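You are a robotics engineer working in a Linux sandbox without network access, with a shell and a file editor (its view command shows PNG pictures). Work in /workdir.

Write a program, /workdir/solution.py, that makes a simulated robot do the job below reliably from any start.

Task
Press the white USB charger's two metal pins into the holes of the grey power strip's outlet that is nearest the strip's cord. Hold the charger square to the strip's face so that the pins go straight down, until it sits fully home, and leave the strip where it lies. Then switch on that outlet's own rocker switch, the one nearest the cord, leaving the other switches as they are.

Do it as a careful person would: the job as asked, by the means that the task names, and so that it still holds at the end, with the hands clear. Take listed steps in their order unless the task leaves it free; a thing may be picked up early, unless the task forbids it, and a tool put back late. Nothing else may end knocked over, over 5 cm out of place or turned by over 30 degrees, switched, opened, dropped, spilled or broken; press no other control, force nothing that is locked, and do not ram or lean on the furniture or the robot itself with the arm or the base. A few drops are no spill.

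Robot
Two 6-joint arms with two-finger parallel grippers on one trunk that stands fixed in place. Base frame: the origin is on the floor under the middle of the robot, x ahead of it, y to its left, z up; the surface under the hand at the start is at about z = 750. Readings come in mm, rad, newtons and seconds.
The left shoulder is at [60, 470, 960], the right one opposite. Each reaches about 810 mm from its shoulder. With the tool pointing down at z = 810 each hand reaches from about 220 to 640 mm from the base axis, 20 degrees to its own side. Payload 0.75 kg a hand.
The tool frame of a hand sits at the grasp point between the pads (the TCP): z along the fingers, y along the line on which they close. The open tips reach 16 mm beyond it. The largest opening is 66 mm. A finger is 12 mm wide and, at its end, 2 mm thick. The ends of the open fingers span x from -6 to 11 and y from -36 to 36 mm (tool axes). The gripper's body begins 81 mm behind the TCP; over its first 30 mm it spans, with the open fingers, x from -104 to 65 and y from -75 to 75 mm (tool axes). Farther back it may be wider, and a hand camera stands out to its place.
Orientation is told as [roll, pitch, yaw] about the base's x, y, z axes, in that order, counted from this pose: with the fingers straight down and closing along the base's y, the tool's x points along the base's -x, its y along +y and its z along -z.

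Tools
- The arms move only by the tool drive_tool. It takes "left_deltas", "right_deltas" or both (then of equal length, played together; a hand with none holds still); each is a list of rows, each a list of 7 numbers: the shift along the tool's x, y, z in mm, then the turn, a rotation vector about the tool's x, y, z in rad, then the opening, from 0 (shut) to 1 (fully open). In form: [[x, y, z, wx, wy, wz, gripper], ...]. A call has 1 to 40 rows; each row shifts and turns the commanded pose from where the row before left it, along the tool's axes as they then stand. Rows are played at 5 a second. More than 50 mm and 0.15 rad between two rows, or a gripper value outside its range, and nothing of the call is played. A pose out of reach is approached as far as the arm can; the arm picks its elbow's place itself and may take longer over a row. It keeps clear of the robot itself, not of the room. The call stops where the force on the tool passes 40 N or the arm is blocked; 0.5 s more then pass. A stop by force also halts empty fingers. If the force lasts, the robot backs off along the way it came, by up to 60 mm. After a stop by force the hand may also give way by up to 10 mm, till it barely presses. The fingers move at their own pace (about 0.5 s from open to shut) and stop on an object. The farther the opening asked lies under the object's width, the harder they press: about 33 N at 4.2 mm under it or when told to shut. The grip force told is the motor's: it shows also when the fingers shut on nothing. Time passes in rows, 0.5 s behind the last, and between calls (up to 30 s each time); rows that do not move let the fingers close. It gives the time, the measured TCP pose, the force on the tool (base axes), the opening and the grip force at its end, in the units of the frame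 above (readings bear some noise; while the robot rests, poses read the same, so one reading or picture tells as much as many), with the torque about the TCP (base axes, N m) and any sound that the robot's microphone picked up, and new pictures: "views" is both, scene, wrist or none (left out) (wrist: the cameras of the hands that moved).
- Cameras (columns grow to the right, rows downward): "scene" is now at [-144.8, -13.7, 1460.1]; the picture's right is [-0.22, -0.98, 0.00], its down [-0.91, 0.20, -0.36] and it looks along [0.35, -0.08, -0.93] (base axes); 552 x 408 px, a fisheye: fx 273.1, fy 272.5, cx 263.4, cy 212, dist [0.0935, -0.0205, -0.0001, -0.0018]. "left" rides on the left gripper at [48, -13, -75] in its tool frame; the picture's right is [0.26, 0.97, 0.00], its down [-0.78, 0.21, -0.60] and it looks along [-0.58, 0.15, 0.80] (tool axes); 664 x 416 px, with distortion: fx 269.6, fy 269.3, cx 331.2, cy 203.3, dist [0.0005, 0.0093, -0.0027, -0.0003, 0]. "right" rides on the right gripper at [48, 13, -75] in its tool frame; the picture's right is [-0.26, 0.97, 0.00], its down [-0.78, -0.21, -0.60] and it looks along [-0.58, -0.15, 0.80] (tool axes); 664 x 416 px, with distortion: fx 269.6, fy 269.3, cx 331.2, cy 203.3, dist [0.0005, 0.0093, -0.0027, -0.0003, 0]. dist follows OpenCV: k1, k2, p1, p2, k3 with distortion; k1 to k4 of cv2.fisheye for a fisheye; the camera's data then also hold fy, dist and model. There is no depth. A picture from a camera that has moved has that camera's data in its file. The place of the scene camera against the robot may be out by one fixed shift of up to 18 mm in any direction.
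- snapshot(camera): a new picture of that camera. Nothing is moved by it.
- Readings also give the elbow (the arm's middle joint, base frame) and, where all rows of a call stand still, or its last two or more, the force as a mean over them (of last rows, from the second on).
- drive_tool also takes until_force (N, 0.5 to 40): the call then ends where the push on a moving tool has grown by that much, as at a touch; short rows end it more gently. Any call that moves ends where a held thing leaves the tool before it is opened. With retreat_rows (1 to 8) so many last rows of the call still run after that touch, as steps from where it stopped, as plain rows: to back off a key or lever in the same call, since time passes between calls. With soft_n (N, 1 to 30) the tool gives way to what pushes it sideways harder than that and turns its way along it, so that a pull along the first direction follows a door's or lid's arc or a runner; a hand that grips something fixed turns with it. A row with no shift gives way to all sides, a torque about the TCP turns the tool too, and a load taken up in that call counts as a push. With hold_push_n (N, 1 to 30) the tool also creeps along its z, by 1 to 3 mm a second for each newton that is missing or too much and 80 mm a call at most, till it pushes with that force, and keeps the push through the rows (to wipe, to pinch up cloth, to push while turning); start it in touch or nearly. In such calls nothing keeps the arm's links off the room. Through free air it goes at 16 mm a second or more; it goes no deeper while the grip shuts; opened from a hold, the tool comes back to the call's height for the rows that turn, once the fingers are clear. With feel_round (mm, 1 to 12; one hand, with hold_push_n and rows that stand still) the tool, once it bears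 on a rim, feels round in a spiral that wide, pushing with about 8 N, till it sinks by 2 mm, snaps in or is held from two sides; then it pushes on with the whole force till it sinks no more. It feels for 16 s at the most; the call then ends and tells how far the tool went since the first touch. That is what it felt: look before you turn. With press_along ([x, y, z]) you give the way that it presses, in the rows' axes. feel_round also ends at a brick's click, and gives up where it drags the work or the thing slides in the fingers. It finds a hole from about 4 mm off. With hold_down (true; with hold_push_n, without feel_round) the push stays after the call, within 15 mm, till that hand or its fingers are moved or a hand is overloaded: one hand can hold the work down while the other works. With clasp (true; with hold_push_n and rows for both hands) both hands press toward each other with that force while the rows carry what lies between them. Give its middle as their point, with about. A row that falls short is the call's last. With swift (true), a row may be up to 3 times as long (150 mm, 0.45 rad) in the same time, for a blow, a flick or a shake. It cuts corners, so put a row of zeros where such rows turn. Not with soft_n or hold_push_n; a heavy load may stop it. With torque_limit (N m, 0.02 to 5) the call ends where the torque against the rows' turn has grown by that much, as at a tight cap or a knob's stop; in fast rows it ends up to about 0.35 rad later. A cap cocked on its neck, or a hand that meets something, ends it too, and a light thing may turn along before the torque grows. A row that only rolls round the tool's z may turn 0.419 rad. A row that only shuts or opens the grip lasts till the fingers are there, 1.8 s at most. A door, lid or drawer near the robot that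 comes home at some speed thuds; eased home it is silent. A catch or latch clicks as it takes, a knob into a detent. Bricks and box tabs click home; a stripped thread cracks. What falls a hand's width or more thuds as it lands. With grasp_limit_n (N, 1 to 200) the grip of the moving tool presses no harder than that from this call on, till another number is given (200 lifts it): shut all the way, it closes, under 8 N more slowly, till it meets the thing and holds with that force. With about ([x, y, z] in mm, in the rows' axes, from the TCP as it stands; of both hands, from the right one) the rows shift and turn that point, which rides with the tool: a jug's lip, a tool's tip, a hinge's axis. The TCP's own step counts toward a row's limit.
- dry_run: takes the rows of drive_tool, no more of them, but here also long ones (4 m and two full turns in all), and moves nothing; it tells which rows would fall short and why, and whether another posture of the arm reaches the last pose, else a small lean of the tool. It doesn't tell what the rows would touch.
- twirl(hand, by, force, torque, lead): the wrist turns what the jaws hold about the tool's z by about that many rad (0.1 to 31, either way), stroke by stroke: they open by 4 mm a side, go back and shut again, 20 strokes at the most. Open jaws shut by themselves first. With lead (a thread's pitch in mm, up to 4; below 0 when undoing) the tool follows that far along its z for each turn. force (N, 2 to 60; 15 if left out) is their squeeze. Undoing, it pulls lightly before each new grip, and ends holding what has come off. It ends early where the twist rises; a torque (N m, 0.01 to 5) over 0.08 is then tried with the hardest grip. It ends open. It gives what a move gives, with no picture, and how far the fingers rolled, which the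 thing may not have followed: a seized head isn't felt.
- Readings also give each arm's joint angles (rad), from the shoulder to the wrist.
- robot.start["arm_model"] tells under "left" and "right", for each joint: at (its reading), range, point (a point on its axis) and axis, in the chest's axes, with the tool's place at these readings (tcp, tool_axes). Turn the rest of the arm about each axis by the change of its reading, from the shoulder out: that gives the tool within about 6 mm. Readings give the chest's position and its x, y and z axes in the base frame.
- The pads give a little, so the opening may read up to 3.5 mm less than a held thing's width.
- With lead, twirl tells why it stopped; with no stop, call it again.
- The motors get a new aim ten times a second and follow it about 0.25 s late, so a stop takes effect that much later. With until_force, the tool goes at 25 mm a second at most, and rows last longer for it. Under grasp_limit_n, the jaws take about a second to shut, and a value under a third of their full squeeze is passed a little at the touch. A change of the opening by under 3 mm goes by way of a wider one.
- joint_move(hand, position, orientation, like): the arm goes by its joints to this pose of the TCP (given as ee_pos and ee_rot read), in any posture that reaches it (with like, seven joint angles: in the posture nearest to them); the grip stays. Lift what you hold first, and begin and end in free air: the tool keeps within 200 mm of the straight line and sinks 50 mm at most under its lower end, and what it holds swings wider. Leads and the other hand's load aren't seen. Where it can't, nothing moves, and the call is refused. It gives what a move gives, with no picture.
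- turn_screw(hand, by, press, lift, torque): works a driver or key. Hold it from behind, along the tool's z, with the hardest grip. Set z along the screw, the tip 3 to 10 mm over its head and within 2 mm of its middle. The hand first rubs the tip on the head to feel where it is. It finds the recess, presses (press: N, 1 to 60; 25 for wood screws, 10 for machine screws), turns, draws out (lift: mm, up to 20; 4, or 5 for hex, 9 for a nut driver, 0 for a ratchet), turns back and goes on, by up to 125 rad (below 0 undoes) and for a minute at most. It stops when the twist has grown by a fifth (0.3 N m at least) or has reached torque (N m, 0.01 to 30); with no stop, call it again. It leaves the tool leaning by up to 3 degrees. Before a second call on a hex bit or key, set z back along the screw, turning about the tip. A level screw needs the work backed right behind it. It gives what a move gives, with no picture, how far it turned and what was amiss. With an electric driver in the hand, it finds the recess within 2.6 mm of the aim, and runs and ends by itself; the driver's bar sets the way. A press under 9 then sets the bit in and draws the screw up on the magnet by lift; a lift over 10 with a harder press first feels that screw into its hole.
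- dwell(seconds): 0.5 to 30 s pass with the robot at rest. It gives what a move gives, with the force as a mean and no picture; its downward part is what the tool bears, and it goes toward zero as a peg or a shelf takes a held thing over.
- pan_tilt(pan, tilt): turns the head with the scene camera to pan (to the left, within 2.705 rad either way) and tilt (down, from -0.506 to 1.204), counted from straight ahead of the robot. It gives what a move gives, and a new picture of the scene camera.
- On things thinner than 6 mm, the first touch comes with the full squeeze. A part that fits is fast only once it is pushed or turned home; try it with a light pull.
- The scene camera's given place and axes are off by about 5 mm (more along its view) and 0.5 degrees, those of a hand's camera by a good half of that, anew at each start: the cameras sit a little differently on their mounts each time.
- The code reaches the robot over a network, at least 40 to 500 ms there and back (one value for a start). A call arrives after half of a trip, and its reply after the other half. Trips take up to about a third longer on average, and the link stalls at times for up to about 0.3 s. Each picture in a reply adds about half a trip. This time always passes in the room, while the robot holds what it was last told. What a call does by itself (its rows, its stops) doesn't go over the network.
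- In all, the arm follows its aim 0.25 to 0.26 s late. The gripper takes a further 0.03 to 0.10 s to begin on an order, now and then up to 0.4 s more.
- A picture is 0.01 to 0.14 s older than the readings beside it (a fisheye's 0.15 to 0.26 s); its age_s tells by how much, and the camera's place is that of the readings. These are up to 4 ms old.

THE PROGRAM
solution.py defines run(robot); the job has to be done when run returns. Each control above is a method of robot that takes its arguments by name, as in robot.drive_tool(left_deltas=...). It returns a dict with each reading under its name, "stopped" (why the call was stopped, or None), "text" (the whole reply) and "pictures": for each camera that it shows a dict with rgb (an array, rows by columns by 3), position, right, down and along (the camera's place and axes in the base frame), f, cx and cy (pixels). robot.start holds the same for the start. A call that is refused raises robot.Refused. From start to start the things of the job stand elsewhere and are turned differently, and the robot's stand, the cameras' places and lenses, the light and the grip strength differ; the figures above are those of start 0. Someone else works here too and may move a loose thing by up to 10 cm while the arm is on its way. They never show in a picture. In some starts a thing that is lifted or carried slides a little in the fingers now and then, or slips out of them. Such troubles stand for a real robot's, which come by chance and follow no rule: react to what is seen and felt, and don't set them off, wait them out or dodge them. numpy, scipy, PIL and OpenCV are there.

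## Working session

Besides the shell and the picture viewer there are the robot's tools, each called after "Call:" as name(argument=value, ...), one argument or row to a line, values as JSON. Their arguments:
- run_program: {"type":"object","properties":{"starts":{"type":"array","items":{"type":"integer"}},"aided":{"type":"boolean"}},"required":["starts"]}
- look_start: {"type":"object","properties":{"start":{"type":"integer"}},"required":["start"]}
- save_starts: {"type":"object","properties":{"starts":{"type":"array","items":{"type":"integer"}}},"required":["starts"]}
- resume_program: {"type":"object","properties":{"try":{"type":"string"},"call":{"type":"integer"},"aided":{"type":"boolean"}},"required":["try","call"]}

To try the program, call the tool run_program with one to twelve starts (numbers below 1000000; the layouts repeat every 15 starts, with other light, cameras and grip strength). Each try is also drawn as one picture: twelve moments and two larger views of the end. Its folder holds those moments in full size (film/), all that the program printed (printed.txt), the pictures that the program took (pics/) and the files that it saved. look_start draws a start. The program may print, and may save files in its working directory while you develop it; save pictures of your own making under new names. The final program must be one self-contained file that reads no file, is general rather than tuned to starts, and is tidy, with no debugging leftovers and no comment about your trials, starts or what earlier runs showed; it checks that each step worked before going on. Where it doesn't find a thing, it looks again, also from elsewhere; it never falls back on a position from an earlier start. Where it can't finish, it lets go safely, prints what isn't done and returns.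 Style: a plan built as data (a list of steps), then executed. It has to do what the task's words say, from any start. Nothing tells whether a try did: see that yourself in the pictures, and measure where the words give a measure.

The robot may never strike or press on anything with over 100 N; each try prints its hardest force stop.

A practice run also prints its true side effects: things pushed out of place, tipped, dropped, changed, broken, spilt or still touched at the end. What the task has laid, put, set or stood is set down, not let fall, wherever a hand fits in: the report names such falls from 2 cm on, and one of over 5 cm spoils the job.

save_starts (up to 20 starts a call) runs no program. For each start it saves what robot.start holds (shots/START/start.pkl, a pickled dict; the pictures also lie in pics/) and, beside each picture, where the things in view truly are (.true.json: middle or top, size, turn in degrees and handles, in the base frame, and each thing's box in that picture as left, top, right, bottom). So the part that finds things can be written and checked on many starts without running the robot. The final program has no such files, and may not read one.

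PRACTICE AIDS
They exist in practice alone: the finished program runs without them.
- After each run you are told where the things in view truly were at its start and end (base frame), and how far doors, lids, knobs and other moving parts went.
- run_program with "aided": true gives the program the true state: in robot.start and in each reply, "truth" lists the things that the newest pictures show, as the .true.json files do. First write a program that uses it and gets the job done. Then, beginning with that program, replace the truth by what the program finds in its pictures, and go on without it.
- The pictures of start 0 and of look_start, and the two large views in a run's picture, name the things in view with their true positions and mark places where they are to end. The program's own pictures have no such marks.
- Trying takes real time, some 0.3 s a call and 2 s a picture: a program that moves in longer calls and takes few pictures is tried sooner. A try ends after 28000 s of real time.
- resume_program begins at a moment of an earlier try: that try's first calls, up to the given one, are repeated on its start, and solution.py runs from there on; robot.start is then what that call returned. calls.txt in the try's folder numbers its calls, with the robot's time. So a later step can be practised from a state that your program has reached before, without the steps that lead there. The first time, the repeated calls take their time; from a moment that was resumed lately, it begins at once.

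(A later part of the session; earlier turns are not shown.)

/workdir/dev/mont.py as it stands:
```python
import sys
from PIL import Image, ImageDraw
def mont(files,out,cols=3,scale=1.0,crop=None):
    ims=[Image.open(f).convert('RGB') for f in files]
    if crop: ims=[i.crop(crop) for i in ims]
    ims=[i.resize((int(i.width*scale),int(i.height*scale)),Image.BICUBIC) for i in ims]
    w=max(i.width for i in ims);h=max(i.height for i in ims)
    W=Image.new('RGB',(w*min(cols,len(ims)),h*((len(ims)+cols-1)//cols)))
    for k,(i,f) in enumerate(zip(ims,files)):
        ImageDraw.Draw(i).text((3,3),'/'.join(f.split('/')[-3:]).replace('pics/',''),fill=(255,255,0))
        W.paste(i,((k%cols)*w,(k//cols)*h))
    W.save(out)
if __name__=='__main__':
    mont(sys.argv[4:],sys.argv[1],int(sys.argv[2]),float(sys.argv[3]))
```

Call:
run_program(
  starts=[87,88,89,1005,2011,3017,4023,5029,6035,7041,8047,9053],
)

```text
start 87: the program ran to its end; ended at 406 s after 153 calls; force stops 0; side effects: none; picture: runs/025_start87/film.png
truly, at the start (base frame, mm): USB charger middle [498.0, -59.0, 769.0], turned 9.0 degrees; power strip middle [416.0, 96.0, 766.0], turned 86.0 degrees; fifth outlet switch middle [335.0, 83.0, 784.0], turned to -11.0 degrees (shut -11.0, open 11.0); sealer outlet switch middle [379.0, 80.0, 784.0], turned to 11.0 degrees (shut -11.0, open 11.0); third outlet switch middle [421.0, 77.0, 784.0], turned to -11.0 degrees (shut -11.0, open 11.0); blue marker pen middle [547.0, -238.0, 822.0], turned -57.0 degrees; second outlet switch middle [465.0, 74.0, 784.0], turned to 11.0 degrees (shut -11.0, open 11.0); sticky label middle [419.0, -263.0, 752.0], turned -59.0 degrees; backing paper middle [419.0, -263.0, 750.0], turned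 -59.0 degrees; first outlet switch middle [507.0, 72.0, 784.0], turned to 11.0 degrees (shut -11.0, open 11.0); mesh pen holder middle [520.0, -266.0, 796.0], turned -86.0 degrees; mix label middle [535.0, 270.0, 750.0], turned -78.0 degrees; backing paper middle [535.0, 270.0, 750.0], turned -78.0 degrees; blue marker cap middle [547.0, -254.0, 768.0], turned -57.0 degrees; tart label middle [585.0, 285.0, 750.0], turned -98.0 degrees; backing paper middle [585.0, 285.0, 750.0], turned -98.0 degrees
truly, at the end (base frame, mm): USB charger middle [338.0, 113.0, 797.0], turned 86.0 degrees; power strip middle [416.0, 96.0, 766.0], turned 86.0 degrees; fifth outlet switch middle [336.0, 84.0, 784.0], turned to 11.0 degrees (shut -11.0, open 11.0); pillow biscuit middle [390.0, -484.0, 767.0], turned 23.0 degrees; pillow biscuit middle [359.0, -479.0, 755.0], turned -69.0 degrees; pillow biscuit middle [384.0, -506.0, 765.0], turned 32.0 degrees; pillow biscuit middle [377.0, -485.0, 755.0], turned 16.0 degrees; pillow biscuit middle [382.0, -500.0, 755.0], turned 27.0 degrees; chocolate tart middle [403.0, -482.0, 756.0], turned -72.0 degrees; pillow biscuit middle [384.0, -517.0, 755.0], turned -3.0 degrees; chocolate tart middle [410.0, -532.0, 766.0], turned -33.0 degrees; pillow biscuit middle [404.0, -510.0, 755.0], turned 20.0 degrees; pillow biscuit middle [399.0, -536.0, 755.0], turned -68.0 degrees; pillow biscuit middle [421.0, -505.0, 755.0], turned -2.0 degrees; pillow biscuit middle [393.0, -556.0, 755.0], turned -102.0 degrees; pillow biscuit middle [437.0, -496.0, 755.0], turned -52.0 degrees
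truly, parts that move: fifth outlet switch turns from -11 (shut) to 11 (open) degrees: -11 at the start, -11 to 11 on the way, 11 at the end; sealer outlet switch turns from -11 (shut) to 11 (open) degrees: 11 at the start, 11 to 11 on the way, 11 at the end; third outlet switch turns from -11 (shut) to 11 (open) degrees: -11 at the start, -11 to -11 on the way, -11 at the end; second outlet switch turns from -11 (shut) to 11 (open) degrees: 11 at the start, 11 to 11 on the way, 11 at the end; first outlet switch turns from -11 (shut) to 11 (open) degrees: 11 at the start, 11 to 11 on the way, 11 at the end; kitchen scale tare button slides from 0 (shut) to 2 (open) mm: -0 at the start, -0 to -0 on the way, -0 at the end; sealer arm turns from 0 (shut) to 70 (open) degrees: -0 at the start, -0 to -0 on the way, -0 at the end

start 88: the program ran to its end; ended at 280 s after 125 calls; force stops 0; side effects: none; picture: runs/025_start88/film.png
truly, at the start (base frame, mm): USB charger middle [345.0, 8.0, 769.0], turned 112.0 degrees; power strip middle [498.0, 135.0, 766.0], turned 62.0 degrees; fifth outlet switch middle [419.0, 156.0, 784.0], turned to -11.0 degrees (shut -11.0, open 11.0); sealer outlet switch middle [458.0, 135.0, 784.0], turned to 11.0 degrees (shut -11.0, open 11.0); second outlet switch middle [534.0, 96.0, 784.0], turned to 11.0 degrees (shut -11.0, open 11.0); mix label middle [535.0, 320.0, 750.0], turned -78.0 degrees; backing paper middle [535.0, 320.0, 750.0], turned -78.0 degrees; blue marker pen middle [547.0, -188.0, 822.0], turned -57.0 degrees; sticky label middle [419.0, -213.0, 752.0], turned -59.0 degrees; backing paper middle [419.0, -213.0, 750.0], turned -59.0 degrees; first outlet switch middle [572.0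, 76.0, 784.0], turned to 11.0 degrees (shut -11.0, open 11.0); tart label middle [585.0, 335.0, 750.0], turned -98.0 degrees; backing paper middle [585.0, 335.0, 750.0], turned -98.0 degrees; mesh pen holder middle [520.0, -216.0, 796.0], turned -86.0 degrees
truly, at the end (base frame, mm): USB charger middle [433.0, 182.0, 797.0], turned 63.0 degrees; power strip middle [498.0, 135.0, 766.0], turned 62.0 degrees; fifth outlet switch middle [420.0, 156.0, 784.0], turned to 11.0 degrees (shut -11.0, open 11.0); pillow biscuit middle [384.0, -456.0, 765.0], turned 32.0 degrees; pillow biscuit middle [390.0, -434.0, 767.0], turned 23.0 degrees; pillow biscuit middle [359.0, -429.0, 755.0], turned -69.0 degrees; pillow biscuit middle [377.0, -435.0, 755.0], turned 16.0 degrees; pillow biscuit middle [382.0, -450.0, 755.0], turned 27.0 degrees; chocolate tart middle [410.0, -482.0, 766.0], turned -33.0 degrees; pillow biscuit middle [384.0, -467.0, 755.0], turned -3.0 degrees; chocolate tart middle [404.0, -432.0, 756.0], turned -72.0 degrees; pillow biscuit middle [404.0, -460.0, 755.0], turned 20.0 degrees; pillow biscuit middle [399.0, -486.0, 755.0], turned -68.0 degrees; pillow biscuit middle [394.0, -506.0, 755.0], turned -102.0 degrees; pillow biscuit middle [421.0, -455.0, 755.0], turned -2.0 degrees; pillow biscuit middle [434.0, -470.0, 755.0], turned -60.0 degrees
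truly, parts that move: fifth outlet switch turns from -11 (shut) to 11 (open) degrees: -11 at the start, -11 to 11 on the way, 11 at the end; sealer outlet switch turns from -11 (shut) to 11 (open) degrees: 11 at the start, 11 to 11 on the way, 11 at the end; second outlet switch turns from -11 (shut) to 11 (open) degrees: 11 at the start, 11 to 11 on the way, 11 at the end; first outlet switch turns from -11 (shut) to 11 (open) degrees: 11 at the start, 11 to 11 on the way, 11 at the end; third outlet switch turns from -11 (shut) to 11 (open) degrees: -11 at the start, -11 to -11 on the way, -11 at the end; kitchen scale tare button slides from 0 (shut) to 2 (open) mm: -0 at the start, -0 to -0 on the way, -0 at the end; sealer arm turns from 0 (shut) to 70 (open) degrees: -0 at the start, -0 to -0 on the way, -0 at the end

start 89: the program ran to its end; ended at 438 s after 172 calls; force stops 0; side effects: none; picture: runs/025_start89/film.png
truly, at the start (base frame, mm): USB charger middle [536.0, -41.0, 769.0], turned -38.0 degrees; power strip middle [315.0, 94.0, 766.0], turned 142.0 degrees; blue marker pen middle [547.0, -188.0, 822.0], turned -57.0 degrees; sticky label middle [419.0, -213.0, 752.0], turned -59.0 degrees; backing paper middle [419.0, -213.0, 750.0], turned -59.0 degrees; first outlet switch middle [386.0, 157.0, 784.0], turned to 11.0 degrees (shut -11.0, open 11.0); second outlet switch middle [360.0, 123.0, 784.0], turned to 11.0 degrees (shut -11.0, open 11.0); mesh pen holder middle [520.0, -216.0, 796.0], turned -86.0 degrees; third outlet switch middle [333.0, 88.0, 784.0], turned to -11.0 degrees (shut -11.0, open 11.0); mix label middle [535.0, 320.0, 750.0], turned -78.0 degrees; backing paper middle [535.0,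 320.0, 750.0], turned -78.0 degrees; pillow biscuit middle [390.0, -434.0, 767.0], turned 23.0 degrees; pillow biscuit middle [359.0, -429.0, 755.0], turned -69.0 degrees; tart label middle [585.0, 335.0, 750.0], turned -98.0 degrees; backing paper middle [585.0, 335.0, 750.0], turned -98.0 degrees; pillow biscuit middle [377.0, -435.0, 755.0], turned 16.0 degrees
truly, at the end (base frame, mm): USB charger middle [246.0, 48.0, 796.0], turned -39.0 degrees; power strip middle [315.0, 94.0, 766.0], turned 142.0 degrees; fifth outlet switch middle [281.0, 21.0, 784.0], turned to 11.0 degrees (shut -11.0, open 11.0); pillow biscuit middle [384.0, -456.0, 765.0], turned 32.0 degrees; pillow biscuit middle [390.0, -434.0, 767.0], turned 23.0 degrees; pillow biscuit middle [359.0, -429.0, 755.0], turned -69.0 degrees; pillow biscuit middle [377.0, -435.0, 755.0], turned 16.0 degrees; pillow biscuit middle [382.0, -450.0, 755.0], turned 27.0 degrees; chocolate tart middle [410.0, -482.0, 766.0], turned -33.0 degrees; pillow biscuit middle [384.0, -467.0, 755.0], turned -3.0 degrees; chocolate tart middle [404.0, -432.0, 756.0], turned -72.0 degrees; pillow biscuit middle [404.0, -460.0, 755.0], turned 20.0 degrees; pillow biscuit middle [399.0, -486.0, 755.0], turned -68.0 degrees; pillow biscuit middle [394.0, -506.0, 755.0], turned -102.0 degrees; pillow biscuit middle [422.0, -455.0, 755.0], turned -2.0 degrees; pillow biscuit middle [434.0, -470.0, 755.0], turned -60.0 degrees
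truly, parts that move: first outlet switch turns from -11 (shut) to 11 (open) degrees: 11 at the start, 11 to 11 on the way, 11 at the end; second outlet switch turns from -11 (shut) to 11 (open) degrees: 11 at the start, 11 to 11 on the way, 11 at the end; third outlet switch turns from -11 (shut) to 11 (open) degrees: -11 at the start, -11 to -11 on the way, -11 at the end; fifth outlet switch turns from -11 (shut) to 11 (open) degrees: -11 at the start, -11 to 11 on the way, 11 at the end; sealer outlet switch turns from -11 (shut) to 11 (open) degrees: 11 at the start, 11 to 11 on the way, 11 at the end; sealer arm turns from 0 (shut) to 70 (open) degrees: -0 at the start, -0 to -0 on the way, -0 at the end; kitchen scale tare button slides from 0 (shut) to 2 (open) mm: -0 at the start, -0 to -0 on the way, -0 at the end

start 1005: the program ran to its end; ended at 375 s after 138 calls; force stops 0; side effects: none; picture: runs/025_start1005/film.png
truly, at the start (base frame, mm): USB charger middle [539.0, -43.0, 769.0], turned -163.0 degrees; power strip middle [368.0, 40.0, 766.0], turned 135.0 degrees; fifth outlet switch middle [325.0, -29.0, 784.0], turned to -11.0 degrees (shut -11.0, open 11.0); sealer outlet switch middle [356.0, 2.0, 784.0], turned to 11.0 degrees (shut -11.0, open 11.0); third outlet switch middle [386.0, 32.0, 784.0], turned to -11.0 degrees (shut -11.0, open 11.0); second outlet switch middle [416.0, 63.0, 784.0], turned to 11.0 degrees (shut -11.0, open 11.0); sticky label middle [469.0, -263.0, 752.0], turned -59.0 degrees; backing paper middle [469.0, -263.0, 750.0], turned -59.0 degrees; blue marker pen middle [597.0, -238.0, 822.0], turned -57.0 degrees; first outlet switch middle [446.0, 94.0, 784.0], turned to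 11.0 degrees (shut -11.0, open 11.0); mesh pen holder middle [570.0, -266.0, 796.0], turned -86.0 degrees; blue marker cap middle [597.0, -254.0, 768.0], turned -57.0 degrees; pillow biscuit middle [409.0, -479.0, 755.0], turned -69.0 degrees; pillow biscuit middle [440.0, -484.0, 767.0], turned 23.0 degrees; pillow biscuit middle [427.0, -485.0, 755.0], turned 16.0 degrees; chocolate tart middle [454.0, -482.0, 756.0], turned -72.0 degrees
truly, at the end (base frame, mm): USB charger middle [305.0, -8.0, 797.0], turned 136.0 degrees; power strip middle [368.0, 40.0, 766.0], turned 135.0 degrees; fifth outlet switch middle [326.0, -29.0, 784.0], turned to 11.0 degrees (shut -11.0, open 11.0); pillow biscuit middle [409.0, -479.0, 755.0], turned -69.0 degrees; pillow biscuit middle [440.0, -484.0, 767.0], turned 23.0 degrees; pillow biscuit middle [434.0, -506.0, 765.0], turned 32.0 degrees; pillow biscuit middle [427.0, -485.0, 755.0], turned 16.0 degrees; pillow biscuit middle [432.0, -500.0, 755.0], turned 27.0 degrees; pillow biscuit middle [434.0, -517.0, 755.0], turned -3.0 degrees; chocolate tart middle [454.0, -482.0, 756.0], turned -72.0 degrees; chocolate tart middle [460.0, -532.0, 766.0], turned -33.0 degrees; pillow biscuit middle [454.0, -510.0, 755.0], turned 20.0 degrees; pillow biscuit middle [449.0, -536.0, 755.0], turned -68.0 degrees; pillow biscuit middle [444.0, -556.0, 755.0], turned -102.0 degrees; pillow biscuit middle [472.0, -505.0, 755.0], turned -2.0 degrees; pillow biscuit middle [487.0, -496.0, 755.0], turned -52.0 degrees
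truly, parts that move: fifth outlet switch turns from -11 (shut) to 11 (open) degrees: -11 at the start, -11 to 11 on the way, 11 at the end; sealer outlet switch turns from -11 (shut) to 11 (open) degrees: 11 at the start, 11 to 11 on the way, 11 at the end; third outlet switch turns from -11 (shut) to 11 (open) degrees: -11 at the start, -11 to -11 on the way, -11 at the end; second outlet switch turns from -11 (shut) to 11 (open) degrees: 11 at the start, 11 to 11 on the way, 11 at the end; first outlet switch turns from -11 (shut) to 11 (open) degrees: 11 at the start, 11 to 11 on the way, 11 at the end

start 2011: the program ran to its end; ended at 345 s after 154 calls; force stops 0; side effects: none; picture: runs/025_start2011/film.png
truly, at the start (base frame, mm): USB charger middle [362.0, -120.0, 769.0], turned 85.0 degrees; power strip middle [416.0, -54.0, 766.0], turned 88.0 degrees; fifth outlet switch middle [337.0, -69.0, 784.0], turned to -11.0 degrees (shut -11.0, open 11.0); blue marker pen middle [547.0, -238.0, 822.0], turned -57.0 degrees; mesh pen holder middle [520.0, -266.0, 796.0], turned -86.0 degrees; sticky label middle [419.0, -263.0, 752.0], turned -59.0 degrees; backing paper middle [419.0, -263.0, 750.0], turned -59.0 degrees; sealer outlet switch middle [380.0, -71.0, 784.0], turned to 11.0 degrees (shut -11.0, open 11.0); pillow biscuit middle [390.0, -484.0, 767.0], turned 23.0 degrees; third outlet switch middle [423.0, -72.0, 784.0], turned to -11.0 degrees (shut -11.0, open 11.0); blue marker cap middle [547.0, -254.0, 768.0], turned -57.0 degrees; chocolate tart middle [403.0, -482.0, 756.0], turned -72.0 degrees; pillow biscuit middle [377.0, -485.0, 755.0], turned 16.0 degrees; pillow biscuit middle [359.0, -479.0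, 755.0], turned -69.0 degrees; pillow biscuit middle [384.0, -506.0, 765.0], turned 32.0 degrees; pillow biscuit middle [437.0, -496.0, 755.0], turned -52.0 degrees
truly, at the end (base frame, mm): USB charger middle [338.0, -39.0, 797.0], turned 88.0 degrees; power strip middle [417.0, -54.0, 766.0], turned 88.0 degrees; pillow biscuit middle [390.0, -484.0, 767.0], turned 23.0 degrees; pillow biscuit middle [359.0, -479.0, 755.0], turned -69.0 degrees; pillow biscuit middle [384.0, -506.0, 765.0], turned 32.0 degrees; pillow biscuit middle [377.0, -485.0, 755.0], turned 16.0 degrees; pillow biscuit middle [382.0, -500.0, 755.0], turned 27.0 degrees; pillow biscuit middle [384.0, -517.0, 755.0], turned -3.0 degrees; chocolate tart middle [403.0, -482.0, 756.0], turned -72.0 degrees; chocolate tart middle [410.0, -532.0, 766.0], turned -33.0 degrees; pillow biscuit middle [404.0, -510.0, 755.0], turned 20.0 degrees; pillow biscuit middle [399.0, -536.0, 755.0], turned -68.0 degrees; pillow biscuit middle [421.0, -505.0, 755.0], turned -2.0 degrees; pillow biscuit middle [393.0, -556.0, 755.0], turned -102.0 degrees; pillow biscuit middle [437.0, -496.0, 755.0], turned -52.0 degrees; pillow biscuit middle [434.0, -520.0, 755.0], turned -60.0 degrees
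truly, parts that move: fifth outlet switch turns from -11 (shut) to 11 (open) degrees: -11 at the start, -11 to 11 on the way, 11 at the end; sealer outlet switch turns from -11 (shut) to 11 (open) degrees: 11 at the start, 11 to 11 on the way, 11 at the end; third outlet switch turns from -11 (shut) to 11 (open) degrees: -11 at the start, -11 to -11 on the way, -11 at the end; second outlet switch turns from -11 (shut) to 11 (open) degrees: 11 at the start, 11 to 11 on the way, 11 at the end; first outlet switch turns from -11 (shut) to 11 (open) degrees: 11 at the start, 11 to 11 on the way, 11 at the end; sealer arm turns from 0 (shut) to 70 (open) degrees: -0 at the start, -0 to -0 on the way, -0 at the end; kitchen scale tare button slides from 0 (shut) to 2 (open) mm: -0 at the start, -0 to -0 on the way, -0 at the end

start 3017: the program ran to its end; ended at 468 s after 176 calls; force stops 0; side effects: none; picture: runs/025_start3017/film.png
truly, at the start (base frame, mm): USB charger middle [377.0, -33.0, 769.0], turned 38.0 degrees; power strip middle [460.0, 79.0, 766.0], turned 69.0 degrees; fifth outlet switch middle [380.0, 90.0, 784.0], turned to -11.0 degrees (shut -11.0, open 11.0); sealer outlet switch middle [420.0, 75.0, 784.0], turned to 11.0 degrees (shut -11.0, open 11.0); third outlet switch middle [460.0, 60.0, 784.0], turned to -11.0 degrees (shut -11.0, open 11.0); blue marker pen middle [547.0, -188.0, 822.0], turned -57.0 degrees; sticky label middle [419.0, -213.0, 752.0], turned -59.0 degrees; backing paper middle [419.0, -213.0, 750.0], turned -59.0 degrees; first outlet switch middle [541.0, 29.0, 784.0], turned to 11.0 degrees (shut -11.0, open 11.0); mesh pen holder middle [520.0, -216.0, 796.0], turned -86.0 degrees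; mix label middle [535.0, 320.0, 750.0], turned -78.0 degrees; backing paper middle [535.0, 320.0, 750.0], turned -78.0 degrees; blue marker cap middle [547.0, -204.0, 768.0], turned -57.0 degrees
truly, at the end (base frame, mm): USB charger middle [391.0, 116.0, 797.0], turned 70.0 degrees; power strip middle [461.0, 78.0, 766.0], turned 69.0 degrees; fifth outlet switch middle [381.0, 89.0, 784.0], turned to 11.0 degrees (shut -11.0, open 11.0); pillow biscuit middle [384.0, -456.0, 765.0], turned 32.0 degrees; pillow biscuit middle [390.0, -434.0, 767.0], turned 23.0 degrees; pillow biscuit middle [359.0, -429.0, 755.0], turned -69.0 degrees; pillow biscuit middle [377.0, -435.0, 755.0], turned 16.0 degrees; pillow biscuit middle [382.0, -450.0, 755.0], turned 27.0 degrees; pillow biscuit middle [384.0, -467.0, 755.0], turned -3.0 degrees; chocolate tart middle [410.0, -482.0, 766.0], turned -33.0 degrees; chocolate tart middle [404.0, -432.0, 756.0], turned -72.0 degrees; pillow biscuit middle [399.0, -486.0, 755.0], turned -68.0 degrees; pillow biscuit middle [404.0, -460.0, 755.0], turned 20.0 degrees; pillow biscuit middle [394.0, -506.0, 755.0], turned -102.0 degrees; pillow biscuit middle [421.0, -455.0, 755.0], turned -2.0 degrees; pillow biscuit middle [434.0, -470.0, 755.0], turned -60.0 degrees
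truly, parts that move: fifth outlet switch turns from -11 (shut) to 11 (open) degrees: -11 at the start, -11 to 11 on the way, 11 at the end; sealer outlet switch turns from -11 (shut) to 11 (open) degrees: 11 at the start, 11 to 11 on the way, 11 at the end; third outlet switch turns from -11 (shut) to 11 (open) degrees: -11 at the start, -11 to -11 on the way, -11 at the end; first outlet switch turns from -11 (shut) to 11 (open) degrees: 11 at the start, 11 to 11 on the way, 11 at the end; second outlet switch turns from -11 (shut) to 11 (open) degrees: 11 at the start, 11 to 11 on the way, 11 at the end; sealer arm turns from 0 (shut) to 70 (open) degrees: -0 at the start, -0 to -0 on the way, -0 at the end; kitchen scale tare button slides from 0 (shut) to 2 (open) mm: -0 at the start, -0 to -0 on the way, -0 at the end

start 4023: the program ran to its end; ended at 354 s after 145 calls; force stops 0; side effects: none; picture: runs/025_start4023/film.png
truly, at the start (base frame, mm): USB charger middle [510.0, -94.0, 769.0], turned -143.0 degrees; power strip middle [445.0, 134.0, 766.0], turned 70.0 degrees; fifth outlet switch middle [364.0, 145.0, 784.0], turned to -11.0 degrees (shut -11.0, open 11.0); sticky label middle [469.0, -213.0, 752.0], turned -59.0 degrees; backing paper middle [469.0, -213.0, 750.0], turned -59.0 degrees; sealer outlet switch middle [405.0, 130.0, 784.0], turned to 11.0 degrees (shut -11.0, open 11.0); third outlet switch middle [445.0, 115.0, 784.0], turned to -11.0 degrees (shut -11.0, open 11.0); second outlet switch middle [486.0, 100.0, 784.0], turned to 11.0 degrees (shut -11.0, open 11.0); blue marker pen middle [597.0, -188.0, 822.0], turned -57.0 degrees; first outlet switch middle [526.0, 85.0, 784.0], turned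 to 11.0 degrees (shut -11.0, open 11.0); mesh pen holder middle [570.0, -216.0, 796.0], turned -86.0 degrees; blue marker cap middle [597.0, -204.0, 768.0], turned -57.0 degrees; pillow biscuit middle [409.0, -429.0, 755.0], turned -69.0 degrees; pillow biscuit middle [440.0, -434.0, 767.0], turned 23.0 degrees; pillow biscuit middle [427.0, -435.0, 755.0], turned 16.0 degrees; chocolate tart middle [454.0, -432.0, 756.0], turned -72.0 degrees
truly, at the end (base frame, mm): USB charger middle [375.0, 172.0, 797.0], turned 70.0 degrees; power strip middle [445.0, 134.0, 766.0], turned 70.0 degrees; fifth outlet switch middle [364.0, 144.0, 784.0], turned to 11.0 degrees (shut -11.0, open 11.0); pillow biscuit middle [409.0, -429.0, 755.0], turned -69.0 degrees; pillow biscuit middle [434.0, -456.0, 765.0], turned 32.0 degrees; pillow biscuit middle [440.0, -434.0, 767.0], turned 23.0 degrees; pillow biscuit middle [427.0, -435.0, 755.0], turned 16.0 degrees; pillow biscuit middle [432.0, -450.0, 755.0], turned 27.0 degrees; pillow biscuit middle [434.0, -467.0, 755.0], turned -3.0 degrees; chocolate tart middle [460.0, -482.0, 766.0], turned -33.0 degrees; chocolate tart middle [454.0, -432.0, 756.0], turned -72.0 degrees; pillow biscuit middle [449.0, -486.0, 755.0], turned -68.0 degrees; pillow biscuit middle [454.0, -460.0, 755.0], turned 20.0 degrees; pillow biscuit middle [444.0, -506.0, 755.0], turned -102.0 degrees; pillow biscuit middle [471.0, -455.0, 755.0], turned -2.0 degrees; pillow biscuit middle [484.0, -470.0, 755.0], turned -60.0 degrees
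truly, parts that move: fifth outlet switch turns from -11 (shut) to 11 (open) degrees: -11 at the start, -11 to 11 on the way, 11 at the end; sealer outlet switch turns from -11 (shut) to 11 (open) degrees: 11 at the start, 11 to 11 on the way, 11 at the end; third outlet switch turns from -11 (shut) to 11 (open) degrees: -11 at the start, -11 to -11 on the way, -11 at the end; second outlet switch turns from -11 (shut) to 11 (open) degrees: 11 at the start, 11 to 11 on the way, 11 at the end; first outlet switch turns from -11 (shut) to 11 (open) degrees: 11 at the start, 11 to 11 on the way, 11 at the end; kitchen scale tare button slides from 0 (shut) to 2 (open) mm: -0 at the start, -0 to -0 on the way, -0 at the end; sealer arm turns from 0 (shut) to 70 (open) degrees: -0 at the start, -0 to -0 on the way, -0 at the end

start 5029: the program ran to its end; ended at 386 s after 172 calls; force stops 0; side effects: none; picture: runs/025_start5029/film.png
truly, at the start (base frame, mm): USB charger middle [500.0, -36.0, 769.0], turned 6.0 degrees; power strip middle [428.0, 98.0, 766.0], turned 73.0 degrees; sealer arm middle [522.0, -653.0, 920.0], turned to -0.0 degrees (shut 0.0, open 70.0); mix label middle [485.0, 370.0, 750.0], turned -78.0 degrees; backing paper middle [485.0, 370.0, 750.0], turned -78.0 degrees; tart label middle [535.0, 385.0, 750.0], turned -98.0 degrees; backing paper middle [535.0, 385.0, 750.0], turned -98.0 degrees; third outlet switch middle [429.0, 79.0, 784.0], turned to -11.0 degrees (shut -11.0, open 11.0); bag sealer middle [520.0, -723.0, 789.0], turned -92.0 degrees; sealer switch pin middle [517.0, -817.0, 809.0], slid to -0.0 (shut 0.0, open 5.0); second outlet switch middle [471.0, 66.0, 784.0], turned to 11.0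 degrees (shut -11.0, open 11.0); kitchen scale tare button middle [643.0, 389.0, 769.0], slid to -0.0 (shut 0.0, open 2.0); first outlet switch middle [512.0, 53.0, 784.0], turned to 11.0 degrees (shut -11.0, open 11.0); pillow biscuit middle [344.0, -456.0, 755.0], turned -102.0 degrees; tongs middle [500.0, 575.0, 765.0], turned -84.0 degrees; chocolate tart middle [360.0, -432.0, 766.0], turned -33.0 degrees
truly, at the end (base frame, mm): USB charger middle [356.0, 132.0, 797.0], turned 73.0 degrees; power strip middle [428.0, 98.0, 766.0], turned 73.0 degrees; fifth outlet switch middle [347.0, 104.0, 784.0], turned to 11.0 degrees (shut -11.0, open 11.0); chocolate tart middle [360.0, -432.0, 766.0], turned -33.0 degrees; pillow biscuit middle [334.0, -406.0, 765.0], turned 32.0 degrees; pillow biscuit middle [340.0, -384.0, 767.0], turned 23.0 degrees; pillow biscuit middle [344.0, -456.0, 755.0], turned -102.0 degrees; pillow biscuit middle [334.0, -417.0, 755.0], turned -3.0 degrees; pillow biscuit middle [349.0, -436.0, 755.0], turned -68.0 degrees; pillow biscuit middle [332.0, -400.0, 755.0], turned 27.0 degrees; pillow biscuit middle [354.0, -410.0, 755.0], turned 20.0 degrees; pillow biscuit middle [327.0, -385.0, 755.0], turned 16.0 degrees; pillow biscuit middle [309.0, -379.0, 755.0], turned -69.0 degrees; chocolate tart middle [354.0, -382.0, 756.0], turned -72.0 degrees; pillow biscuit middle [372.0, -405.0, 755.0], turned -2.0 degrees; pillow biscuit middle [384.0, -420.0, 755.0], turned -60.0 degrees
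truly, parts that move: sealer arm turns from 0 (shut) to 70 (open) degrees: -0 at the start, -0 to -0 on the way, -0 at the end; third outlet switch turns from -11 (shut) to 11 (open) degrees: -11 at the start, -11 to -11 on the way, -11 at the end; sealer switch pin slides from 0 (shut) to 5 (open) mm: -0 at the start, -0 to -0 on the way, -0 at the end; second outlet switch turns from -11 (shut) to 11 (open) degrees: 11 at the start, 11 to 11 on the way, 11 at the end; kitchen scale tare button slides from 0 (shut) to 2 (open) mm: -0 at the start, -0 to -0 on the way, -0 at the end; first outlet switch turns from -11 (shut) to 11 (open) degrees: 11 at the start, 11 to 11 on the way, 11 at the end; fifth outlet switch turns from -11 (shut) to 11 (open) degrees: -11 at the start, -11 to 11 on the way, 11 at the end; sealer outlet switch turns from -11 (shut) to 11 (open) degrees: 11 at the start, 11 to 11 on the way, 11 at the end

start 6035: the program ran to its end; ended at 385 s after 164 calls; force stops 0; side effects: none; picture: runs/025_start6035/film.png
truly, at the start (base frame, mm): USB charger middle [404.0, -115.0, 769.0], turned -27.0 degrees; power strip middle [440.0, 91.0, 766.0], turned 108.0 degrees; fifth outlet switch middle [370.0, 49.0, 784.0], turned to -11.0 degrees (shut -11.0, open 11.0); sealer outlet switch middle [411.0, 63.0, 784.0], turned to 11.0 degrees (shut -11.0, open 11.0); third outlet switch middle [452.0, 76.0, 784.0], turned to -11.0 degrees (shut -11.0, open 11.0); second outlet switch middle [493.0, 90.0, 784.0], turned to 11.0 degrees (shut -11.0, open 11.0); first outlet switch middle [534.0, 103.0, 784.0], turned to 11.0 degrees (shut -11.0, open 11.0); sticky label middle [469.0, -213.0, 752.0], turned -59.0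 degrees; backing paper middle [469.0, -213.0, 750.0], turned -59.0 degrees; blue marker pen middle [597.0, -188.0, 822.0], turned -57.0 degrees; mesh pen holder middle [570.0, -216.0, 796.0], turned -86.0 degrees
truly, at the end (base frame, mm): USB charger middle [361.0, 77.0, 797.0], turned 108.0 degrees; power strip middle [440.0, 91.0, 766.0], turned 108.0 degrees; fifth outlet switch middle [370.0, 49.0, 784.0], turned to 11.0 degrees (shut -11.0, open 11.0); pillow biscuit middle [409.0, -429.0, 755.0], turned -69.0 degrees; pillow biscuit middle [427.0, -435.0, 755.0], turned 16.0 degrees; pillow biscuit middle [432.0, -450.0, 755.0], turned 27.0 degrees; chocolate tart middle [460.0, -482.0, 766.0], turned -33.0 degrees; chocolate tart middle [454.0, -432.0, 756.0], turned -72.0 degrees; biscuit bag middle [507.0, -449.0, 755.0]; tongs middle [600.0, 525.0, 765.0], turned -84.0 degrees; sticky label middle [469.0, -213.0, 752.0], turned -59.0 degrees; backing paper middle [469.0, -213.0, 750.0], turned -59.0 degrees; mix label middle [585.0, 320.0, 750.0], turned -78.0 degrees; sealer arm middle [622.0, -703.0, 920.0], turned to -0.0 degrees (shut 0.0, open 70.0); mesh pen holder middle [570.0, -216.0, 796.0], turned -86.0 degrees; tart label middle [635.0, 335.0, 750.0], turned -98.0 degrees
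truly, parts that move: fifth outlet switch turns from -11 (shut) to 11 (open) degrees: -11 at the start, -11 to 11 on the way, 11 at the end; sealer outlet switch turns from -11 (shut) to 11 (open) degrees: 11 at the start, 11 to 11 on the way, 11 at the end; third outlet switch turns from -11 (shut) to 11 (open) degrees: -11 at the start, -11 to -11 on the way, -11 at the end; second outlet switch turns from -11 (shut) to 11 (open) degrees: 11 at the start, 11 to 11 on the way, 11 at the end; first outlet switch turns from -11 (shut) to 11 (open) degrees: 11 at the start, 11 to 11 on the way, 11 at the end; kitchen scale tare button slides from 0 (shut) to 2 (open) mm: -0 at the start, -0 to -0 on the way, -0 at the end; sealer arm turns from 0 (shut) to 70 (open) degrees: -0 at the start, -0 to -0 on the way, -0 at the end

start 7041: the program ran to its end; ended at 366 s after 154 calls; force stops 0; side effects: none; picture: runs/025_start7041/film.png
truly, at the start (base frame, mm): USB charger middle [328.0, -20.0, 769.0], turned -119.0 degrees; power strip middle [352.0, 202.0, 766.0], turned 37.0 degrees; first outlet switch middle [393.0, 116.0, 784.0], turned to 11.0 degrees (shut -11.0, open 11.0); second outlet switch middle [367.0, 151.0, 784.0], turned to 11.0 degrees (shut -11.0, open 11.0); blue marker pen middle [547.0, -138.0, 822.0], turned -57.0 degrees; third outlet switch middle [342.0, 186.0, 784.0], turned to -11.0 degrees (shut -11.0, open 11.0); sticky label middle [419.0, -163.0, 752.0], turned -59.0 degrees; backing paper middle [419.0, -163.0, 750.0], turned -59.0 degrees; mesh pen holder middle [520.0, -166.0, 796.0], turned -86.0 degrees; blue marker cap middle [547.0, -154.0, 768.0], turned -57.0 degrees; mix label middle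 [535.0, 370.0, 750.0], turned -78.0 degrees; backing paper middle [535.0, 370.0, 750.0], turned -78.0 degrees; tart label middle [585.0, 385.0, 750.0], turned -98.0 degrees; backing paper middle [585.0, 385.0, 750.0], turned -98.0 degrees; pillow biscuit middle [390.0, -384.0, 767.0], turned 23.0 degrees; pillow biscuit middle [359.0, -379.0, 755.0], turned -69.0 degrees
truly, at the end (base frame, mm): USB charger middle [314.0, 272.0, 797.0], turned 37.0 degrees; power strip middle [352.0, 202.0, 766.0], turned 37.0 degrees; fifth outlet switch middle [290.0, 254.0, 784.0], turned to 11.0 degrees (shut -11.0, open 11.0); pillow biscuit middle [384.0, -406.0, 765.0], turned 32.0 degrees; pillow biscuit middle [390.0, -384.0, 767.0], turned 23.0 degrees; chocolate tart middle [410.0, -432.0, 766.0], turned -33.0 degrees; pillow biscuit middle [384.0, -417.0, 755.0], turned -3.0 degrees; pillow biscuit middle [359.0, -379.0, 755.0], turned -69.0 degrees; pillow biscuit middle [394.0, -456.0, 755.0], turned -102.0 degrees; pillow biscuit middle [382.0, -400.0, 755.0], turned 27.0 degrees; pillow biscuit middle [399.0, -436.0, 755.0], turned -68.0 degrees; pillow biscuit middle [377.0, -385.0, 755.0], turned 16.0 degrees; pillow biscuit middle [404.0, -410.0, 755.0], turned 20.0 degrees; chocolate tart middle [404.0, -382.0, 756.0], turned -72.0 degrees; pillow biscuit middle [422.0, -405.0, 755.0], turned -2.0 degrees; pillow biscuit middle [434.0, -420.0, 755.0], turned -60.0 degrees
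truly, parts that move: first outlet switch turns from -11 (shut) to 11 (open) degrees: 11 at the start, 11 to 11 on the way, 11 at the end; second outlet switch turns from -11 (shut) to 11 (open) degrees: 11 at the start, 11 to 11 on the way, 11 at the end; third outlet switch turns from -11 (shut) to 11 (open) degrees: -11 at the start, -11 to -11 on the way, -11 at the end; fifth outlet switch turns from -11 (shut) to 11 (open) degrees: -11 at the start, -11 to 11 on the way, 11 at the end; sealer outlet switch turns from -11 (shut) to 11 (open) degrees: 11 at the start, 11 to 11 on the way, 11 at the end; sealer arm turns from 0 (shut) to 70 (open) degrees: -0 at the start, -0 to -0 on the way, -0 at the end; kitchen scale tare button slides from 0 (shut) to 2 (open) mm: -0 at the start, -0 to -0 on the way, -0 at the end

start 8047: the program ran to its end; ended at 294 s after 134 calls; force stops 0; side effects: none; picture: runs/025_start8047/film.png
truly, at the start (base frame, mm): USB charger middle [368.0, -25.0, 769.0], turned 137.0 degrees; power strip middle [382.0, 106.0, 766.0], turned 115.0 degrees; fifth outlet switch middle [318.0, 56.0, 784.0], turned to -11.0 degrees (shut -11.0, open 11.0); third outlet switch middle [396.0, 93.0, 784.0], turned to -11.0 degrees (shut -11.0, open 11.0); second outlet switch middle [435.0, 111.0, 784.0], turned to 11.0 degrees (shut -11.0, open 11.0); sealer outlet switch middle [357.0, 74.0, 784.0], turned to 11.0 degrees (shut -11.0, open 11.0); first outlet switch middle [474.0, 129.0, 784.0], turned to 11.0 degrees (shut -11.0, open 11.0); blue marker pen middle [497.0, -188.0, 822.0], turned -57.0 degrees; mesh pen holder middle [470.0, -216.0, 796.0], turned -86.0 degrees; sticky label middle [369.0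, -213.0, 752.0], turned -59.0 degrees; backing paper middle [369.0, -213.0, 750.0], turned -59.0 degrees; mix label middle [485.0, 320.0, 750.0], turned -78.0 degrees; backing paper middle [485.0, 320.0, 750.0], turned -78.0 degrees; tart label middle [535.0, 335.0, 750.0], turned -98.0 degrees; backing paper middle [535.0, 335.0, 750.0], turned -98.0 degrees; kitchen scale tare button middle [643.0, 339.0, 769.0], slid to -0.0 (shut 0.0, open 2.0)
truly, at the end (base frame, mm): USB charger middle [305.0, 84.0, 796.0], turned 115.0 degrees; power strip middle [382.0, 106.0, 766.0], turned 115.0 degrees; fifth outlet switch middle [318.0, 57.0, 784.0], turned to 11.0 degrees (shut -11.0, open 11.0); pillow biscuit middle [340.0, -434.0, 767.0], turned 23.0 degrees; pillow biscuit middle [334.0, -456.0, 765.0], turned 32.0 degrees; chocolate tart middle [360.0, -482.0, 766.0], turned -33.0 degrees; pillow biscuit middle [309.0, -429.0, 755.0], turned -69.0 degrees; pillow biscuit middle [327.0, -435.0, 755.0], turned 16.0 degrees; pillow biscuit middle [332.0, -450.0, 755.0], turned 27.0 degrees; pillow biscuit middle [334.0, -467.0, 755.0], turned -3.0 degrees; chocolate tart middle [354.0, -432.0, 756.0], turned -72.0 degrees; pillow biscuit middle [354.0, -460.0, 755.0], turned 20.0 degrees; pillow biscuit middle [349.0, -486.0, 755.0], turned -68.0 degrees; pillow biscuit middle [344.0, -506.0, 755.0], turned -102.0 degrees; pillow biscuit middle [371.0, -455.0, 755.0], turned -2.0 degrees; pillow biscuit middle [384.0, -470.0, 755.0], turned -60.0 degrees
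truly, parts that move: fifth outlet switch turns from -11 (shut) to 11 (open) degrees: -11 at the start, -11 to 11 on the way, 11 at the end; third outlet switch turns from -11 (shut) to 11 (open) degrees: -11 at the start, -11 to -11 on the way, -11 at the end; second outlet switch turns from -11 (shut) to 11 (open) degrees: 11 at the start, 11 to 11 on the way, 11 at the end; sealer outlet switch turns from -11 (shut) to 11 (open) degrees: 11 at the start, 11 to 11 on the way, 11 at the end; first outlet switch turns from -11 (shut) to 11 (open) degrees: 11 at the start, 11 to 11 on the way, 11 at the end; kitchen scale tare button slides from 0 (shut) to 2 (open) mm: -0 at the start, -0 to -0 on the way, -0 at the end; sealer arm turns from 0 (shut) to 70 (open) degrees: -0 at the start, -0 to -0 on the way, -0 at the end

start 9053: the program ran to its end; ended at 370 s after 154 calls; force stops 0; side effects: none; picture: runs/025_start9053/film.png
truly, at the start (base frame, mm): USB charger middle [346.0, -149.0, 769.0], turned -169.0 degrees; power strip middle [389.0, 135.0, 766.0], turned 119.0 degrees; fifth outlet switch middle [328.0, 81.0, 784.0], turned to -11.0 degrees (shut -11.0, open 11.0); first outlet switch middle [479.0, 163.0, 784.0], turned to 11.0 degrees (shut -11.0, open 11.0); second outlet switch middle [441.0, 143.0, 784.0], turned to 11.0 degrees (shut -11.0, open 11.0); third outlet switch middle [403.0, 122.0, 784.0], turned to -11.0 degrees (shut -11.0, open 11.0); mix label middle [535.0, 270.0, 750.0], turned -78.0 degrees; backing paper middle [535.0, 270.0, 750.0], turned -78.0 degrees; sealer outlet switch middle [366.0, 102.0, 784.0], turned to 11.0 degrees (shut -11.0, open 11.0); tart label middle [585.0, 285.0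, 750.0], turned -98.0 degrees; backing paper middle [585.0, 285.0, 750.0], turned -98.0 degrees; tongs middle [550.0, 475.0, 765.0], turned -84.0 degrees; kitchen scale tare button middle [693.0, 289.0, 769.0], slid to -0.0 (shut 0.0, open 2.0); blue marker pen middle [547.0, -238.0, 822.0], turned -57.0 degrees; sticky label middle [419.0, -263.0, 752.0], turned -59.0 degrees; backing paper middle [419.0, -263.0, 750.0], turned -59.0 degrees
truly, at the end (base frame, mm): USB charger middle [314.0, 108.0, 797.0], turned 119.0 degrees; power strip middle [389.0, 135.0, 766.0], turned 118.0 degrees; fifth outlet switch middle [328.0, 82.0, 784.0], turned to 11.0 degrees (shut -11.0, open 11.0); pillow biscuit middle [390.0, -484.0, 767.0], turned 23.0 degrees; pillow biscuit middle [359.0, -479.0, 755.0], turned -69.0 degrees; pillow biscuit middle [384.0, -506.0, 765.0], turned 32.0 degrees; pillow biscuit middle [377.0, -485.0, 755.0], turned 16.0 degrees; pillow biscuit middle [382.0, -500.0, 755.0], turned 27.0 degrees; pillow biscuit middle [384.0, -517.0, 755.0], turned -3.0 degrees; chocolate tart middle [403.0, -482.0, 756.0], turned -72.0 degrees; chocolate tart middle [410.0, -532.0, 766.0], turned -33.0 degrees; pillow biscuit middle [404.0, -510.0, 755.0], turned 20.0 degrees; pillow biscuit middle [399.0, -536.0, 755.0], turned -68.0 degrees; pillow biscuit middle [421.0, -505.0, 755.0], turned -2.0 degrees; pillow biscuit middle [393.0, -556.0, 755.0], turned -102.0 degrees; pillow biscuit middle [437.0, -496.0, 755.0], turned -52.0 degrees
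truly, parts that move: fifth outlet switch turns from -11 (shut) to 11 (open) degrees: -11 at the start, -11 to 11 on the way, 11 at the end; first outlet switch turns from -11 (shut) to 11 (open) degrees: 11 at the start, 11 to 11 on the way, 11 at the end; second outlet switch turns from -11 (shut) to 11 (open) degrees: 11 at the start, 11 to 11 on the way, 11 at the end; third outlet switch turns from -11 (shut) to 11 (open) degrees: -11 at the start, -11 to -11 on the way, -11 at the end; sealer outlet switch turns from -11 (shut) to 11 (open) degrees: 11 at the start, 11 to 11 on the way, 11 at the end; kitchen scale tare button slides from 0 (shut) to 2 (open) mm: -0 at the start, -0 to -0 on the way, -0 at the end
```

```bash
cd /workdir; files=""; for s in 87 88 89 1005 2011 3017 4023 5029 6035 7041 8047 9053; do f=$(ls runs/025_start$s/pics/*.png | sort | tail -1); files="$files $f"; echo "== $s: $(cat runs/025_start$s/printed.txt | tr '\n' '|')"; done; python3 dev/mont.py /tmp/ends2.png 3 0.75 $files; cmp solution.py runs/025_start9053/solution.py && cmp solution.py runs/021_start75/solution.py && echo "same file as tried"
```

```text
== 87: 
== 88: 
== 89: 
== 1005: 
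== 2011: 
== 3017: 
== 4023: 
== 5029: 
== 6035: 
== 7041: 
== 8047: 
== 9053: 
same file as tried
```

View /tmp/ends2.png

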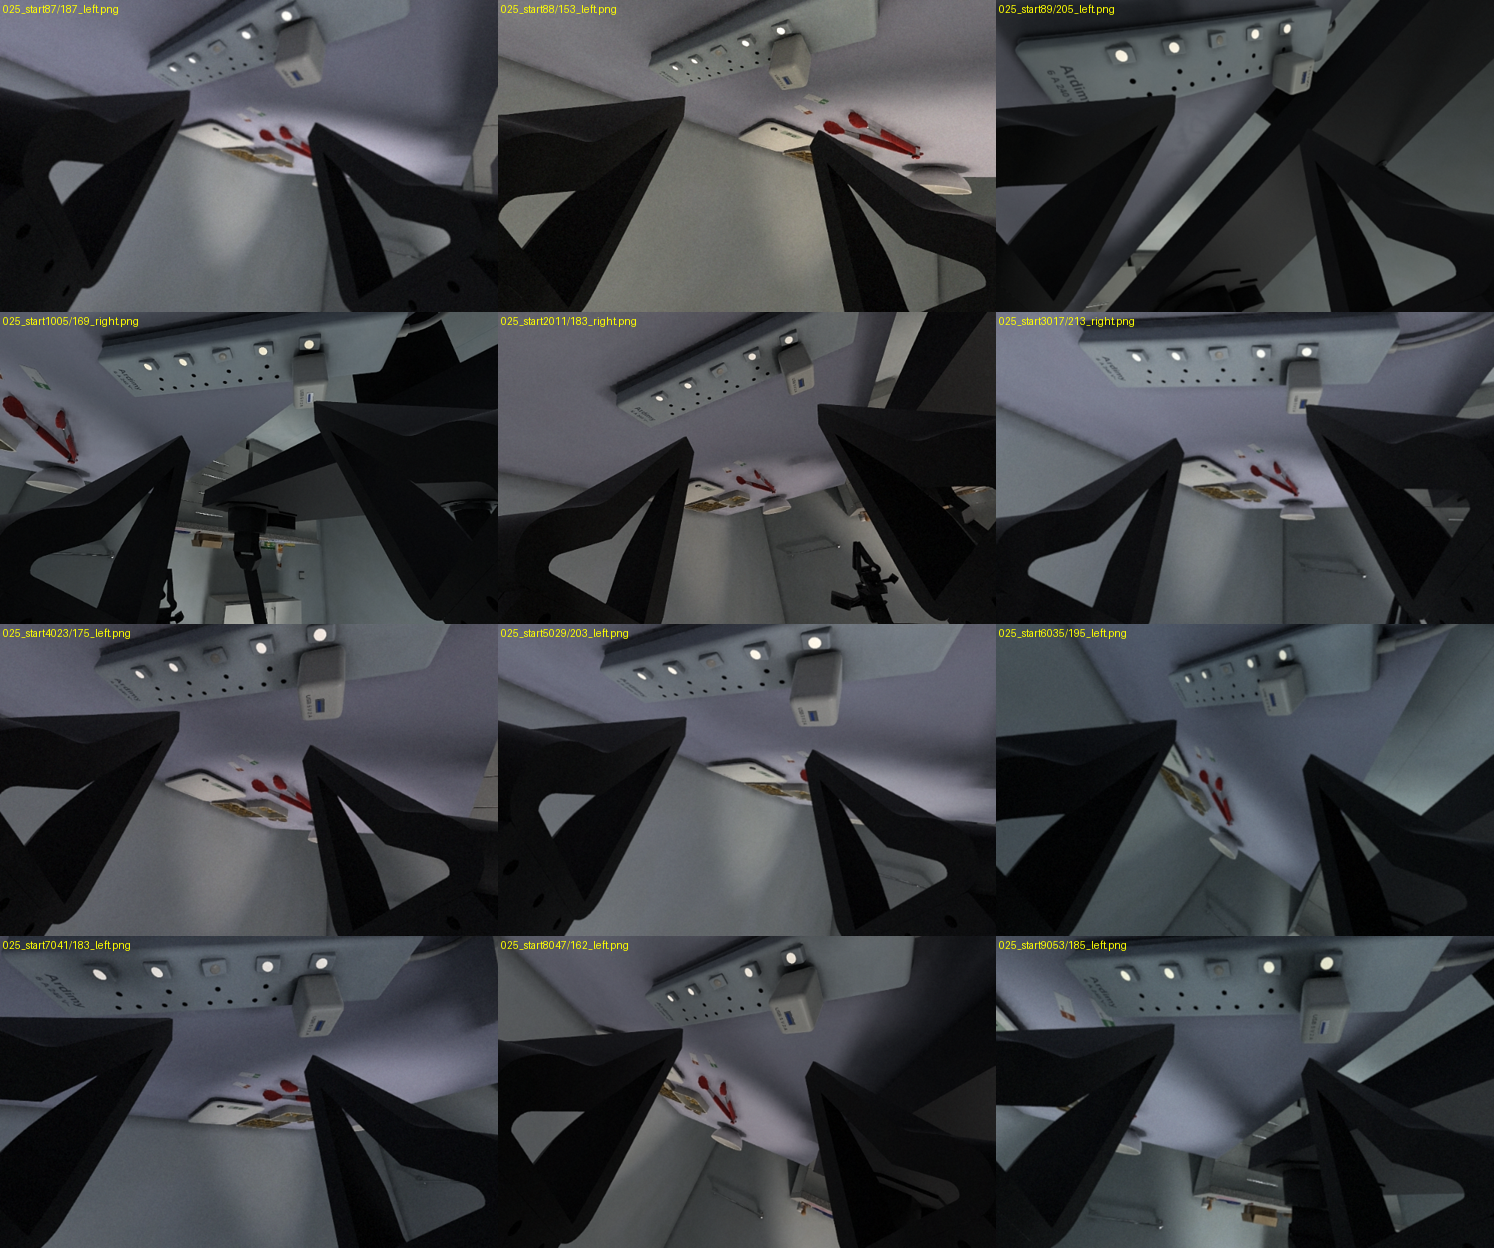

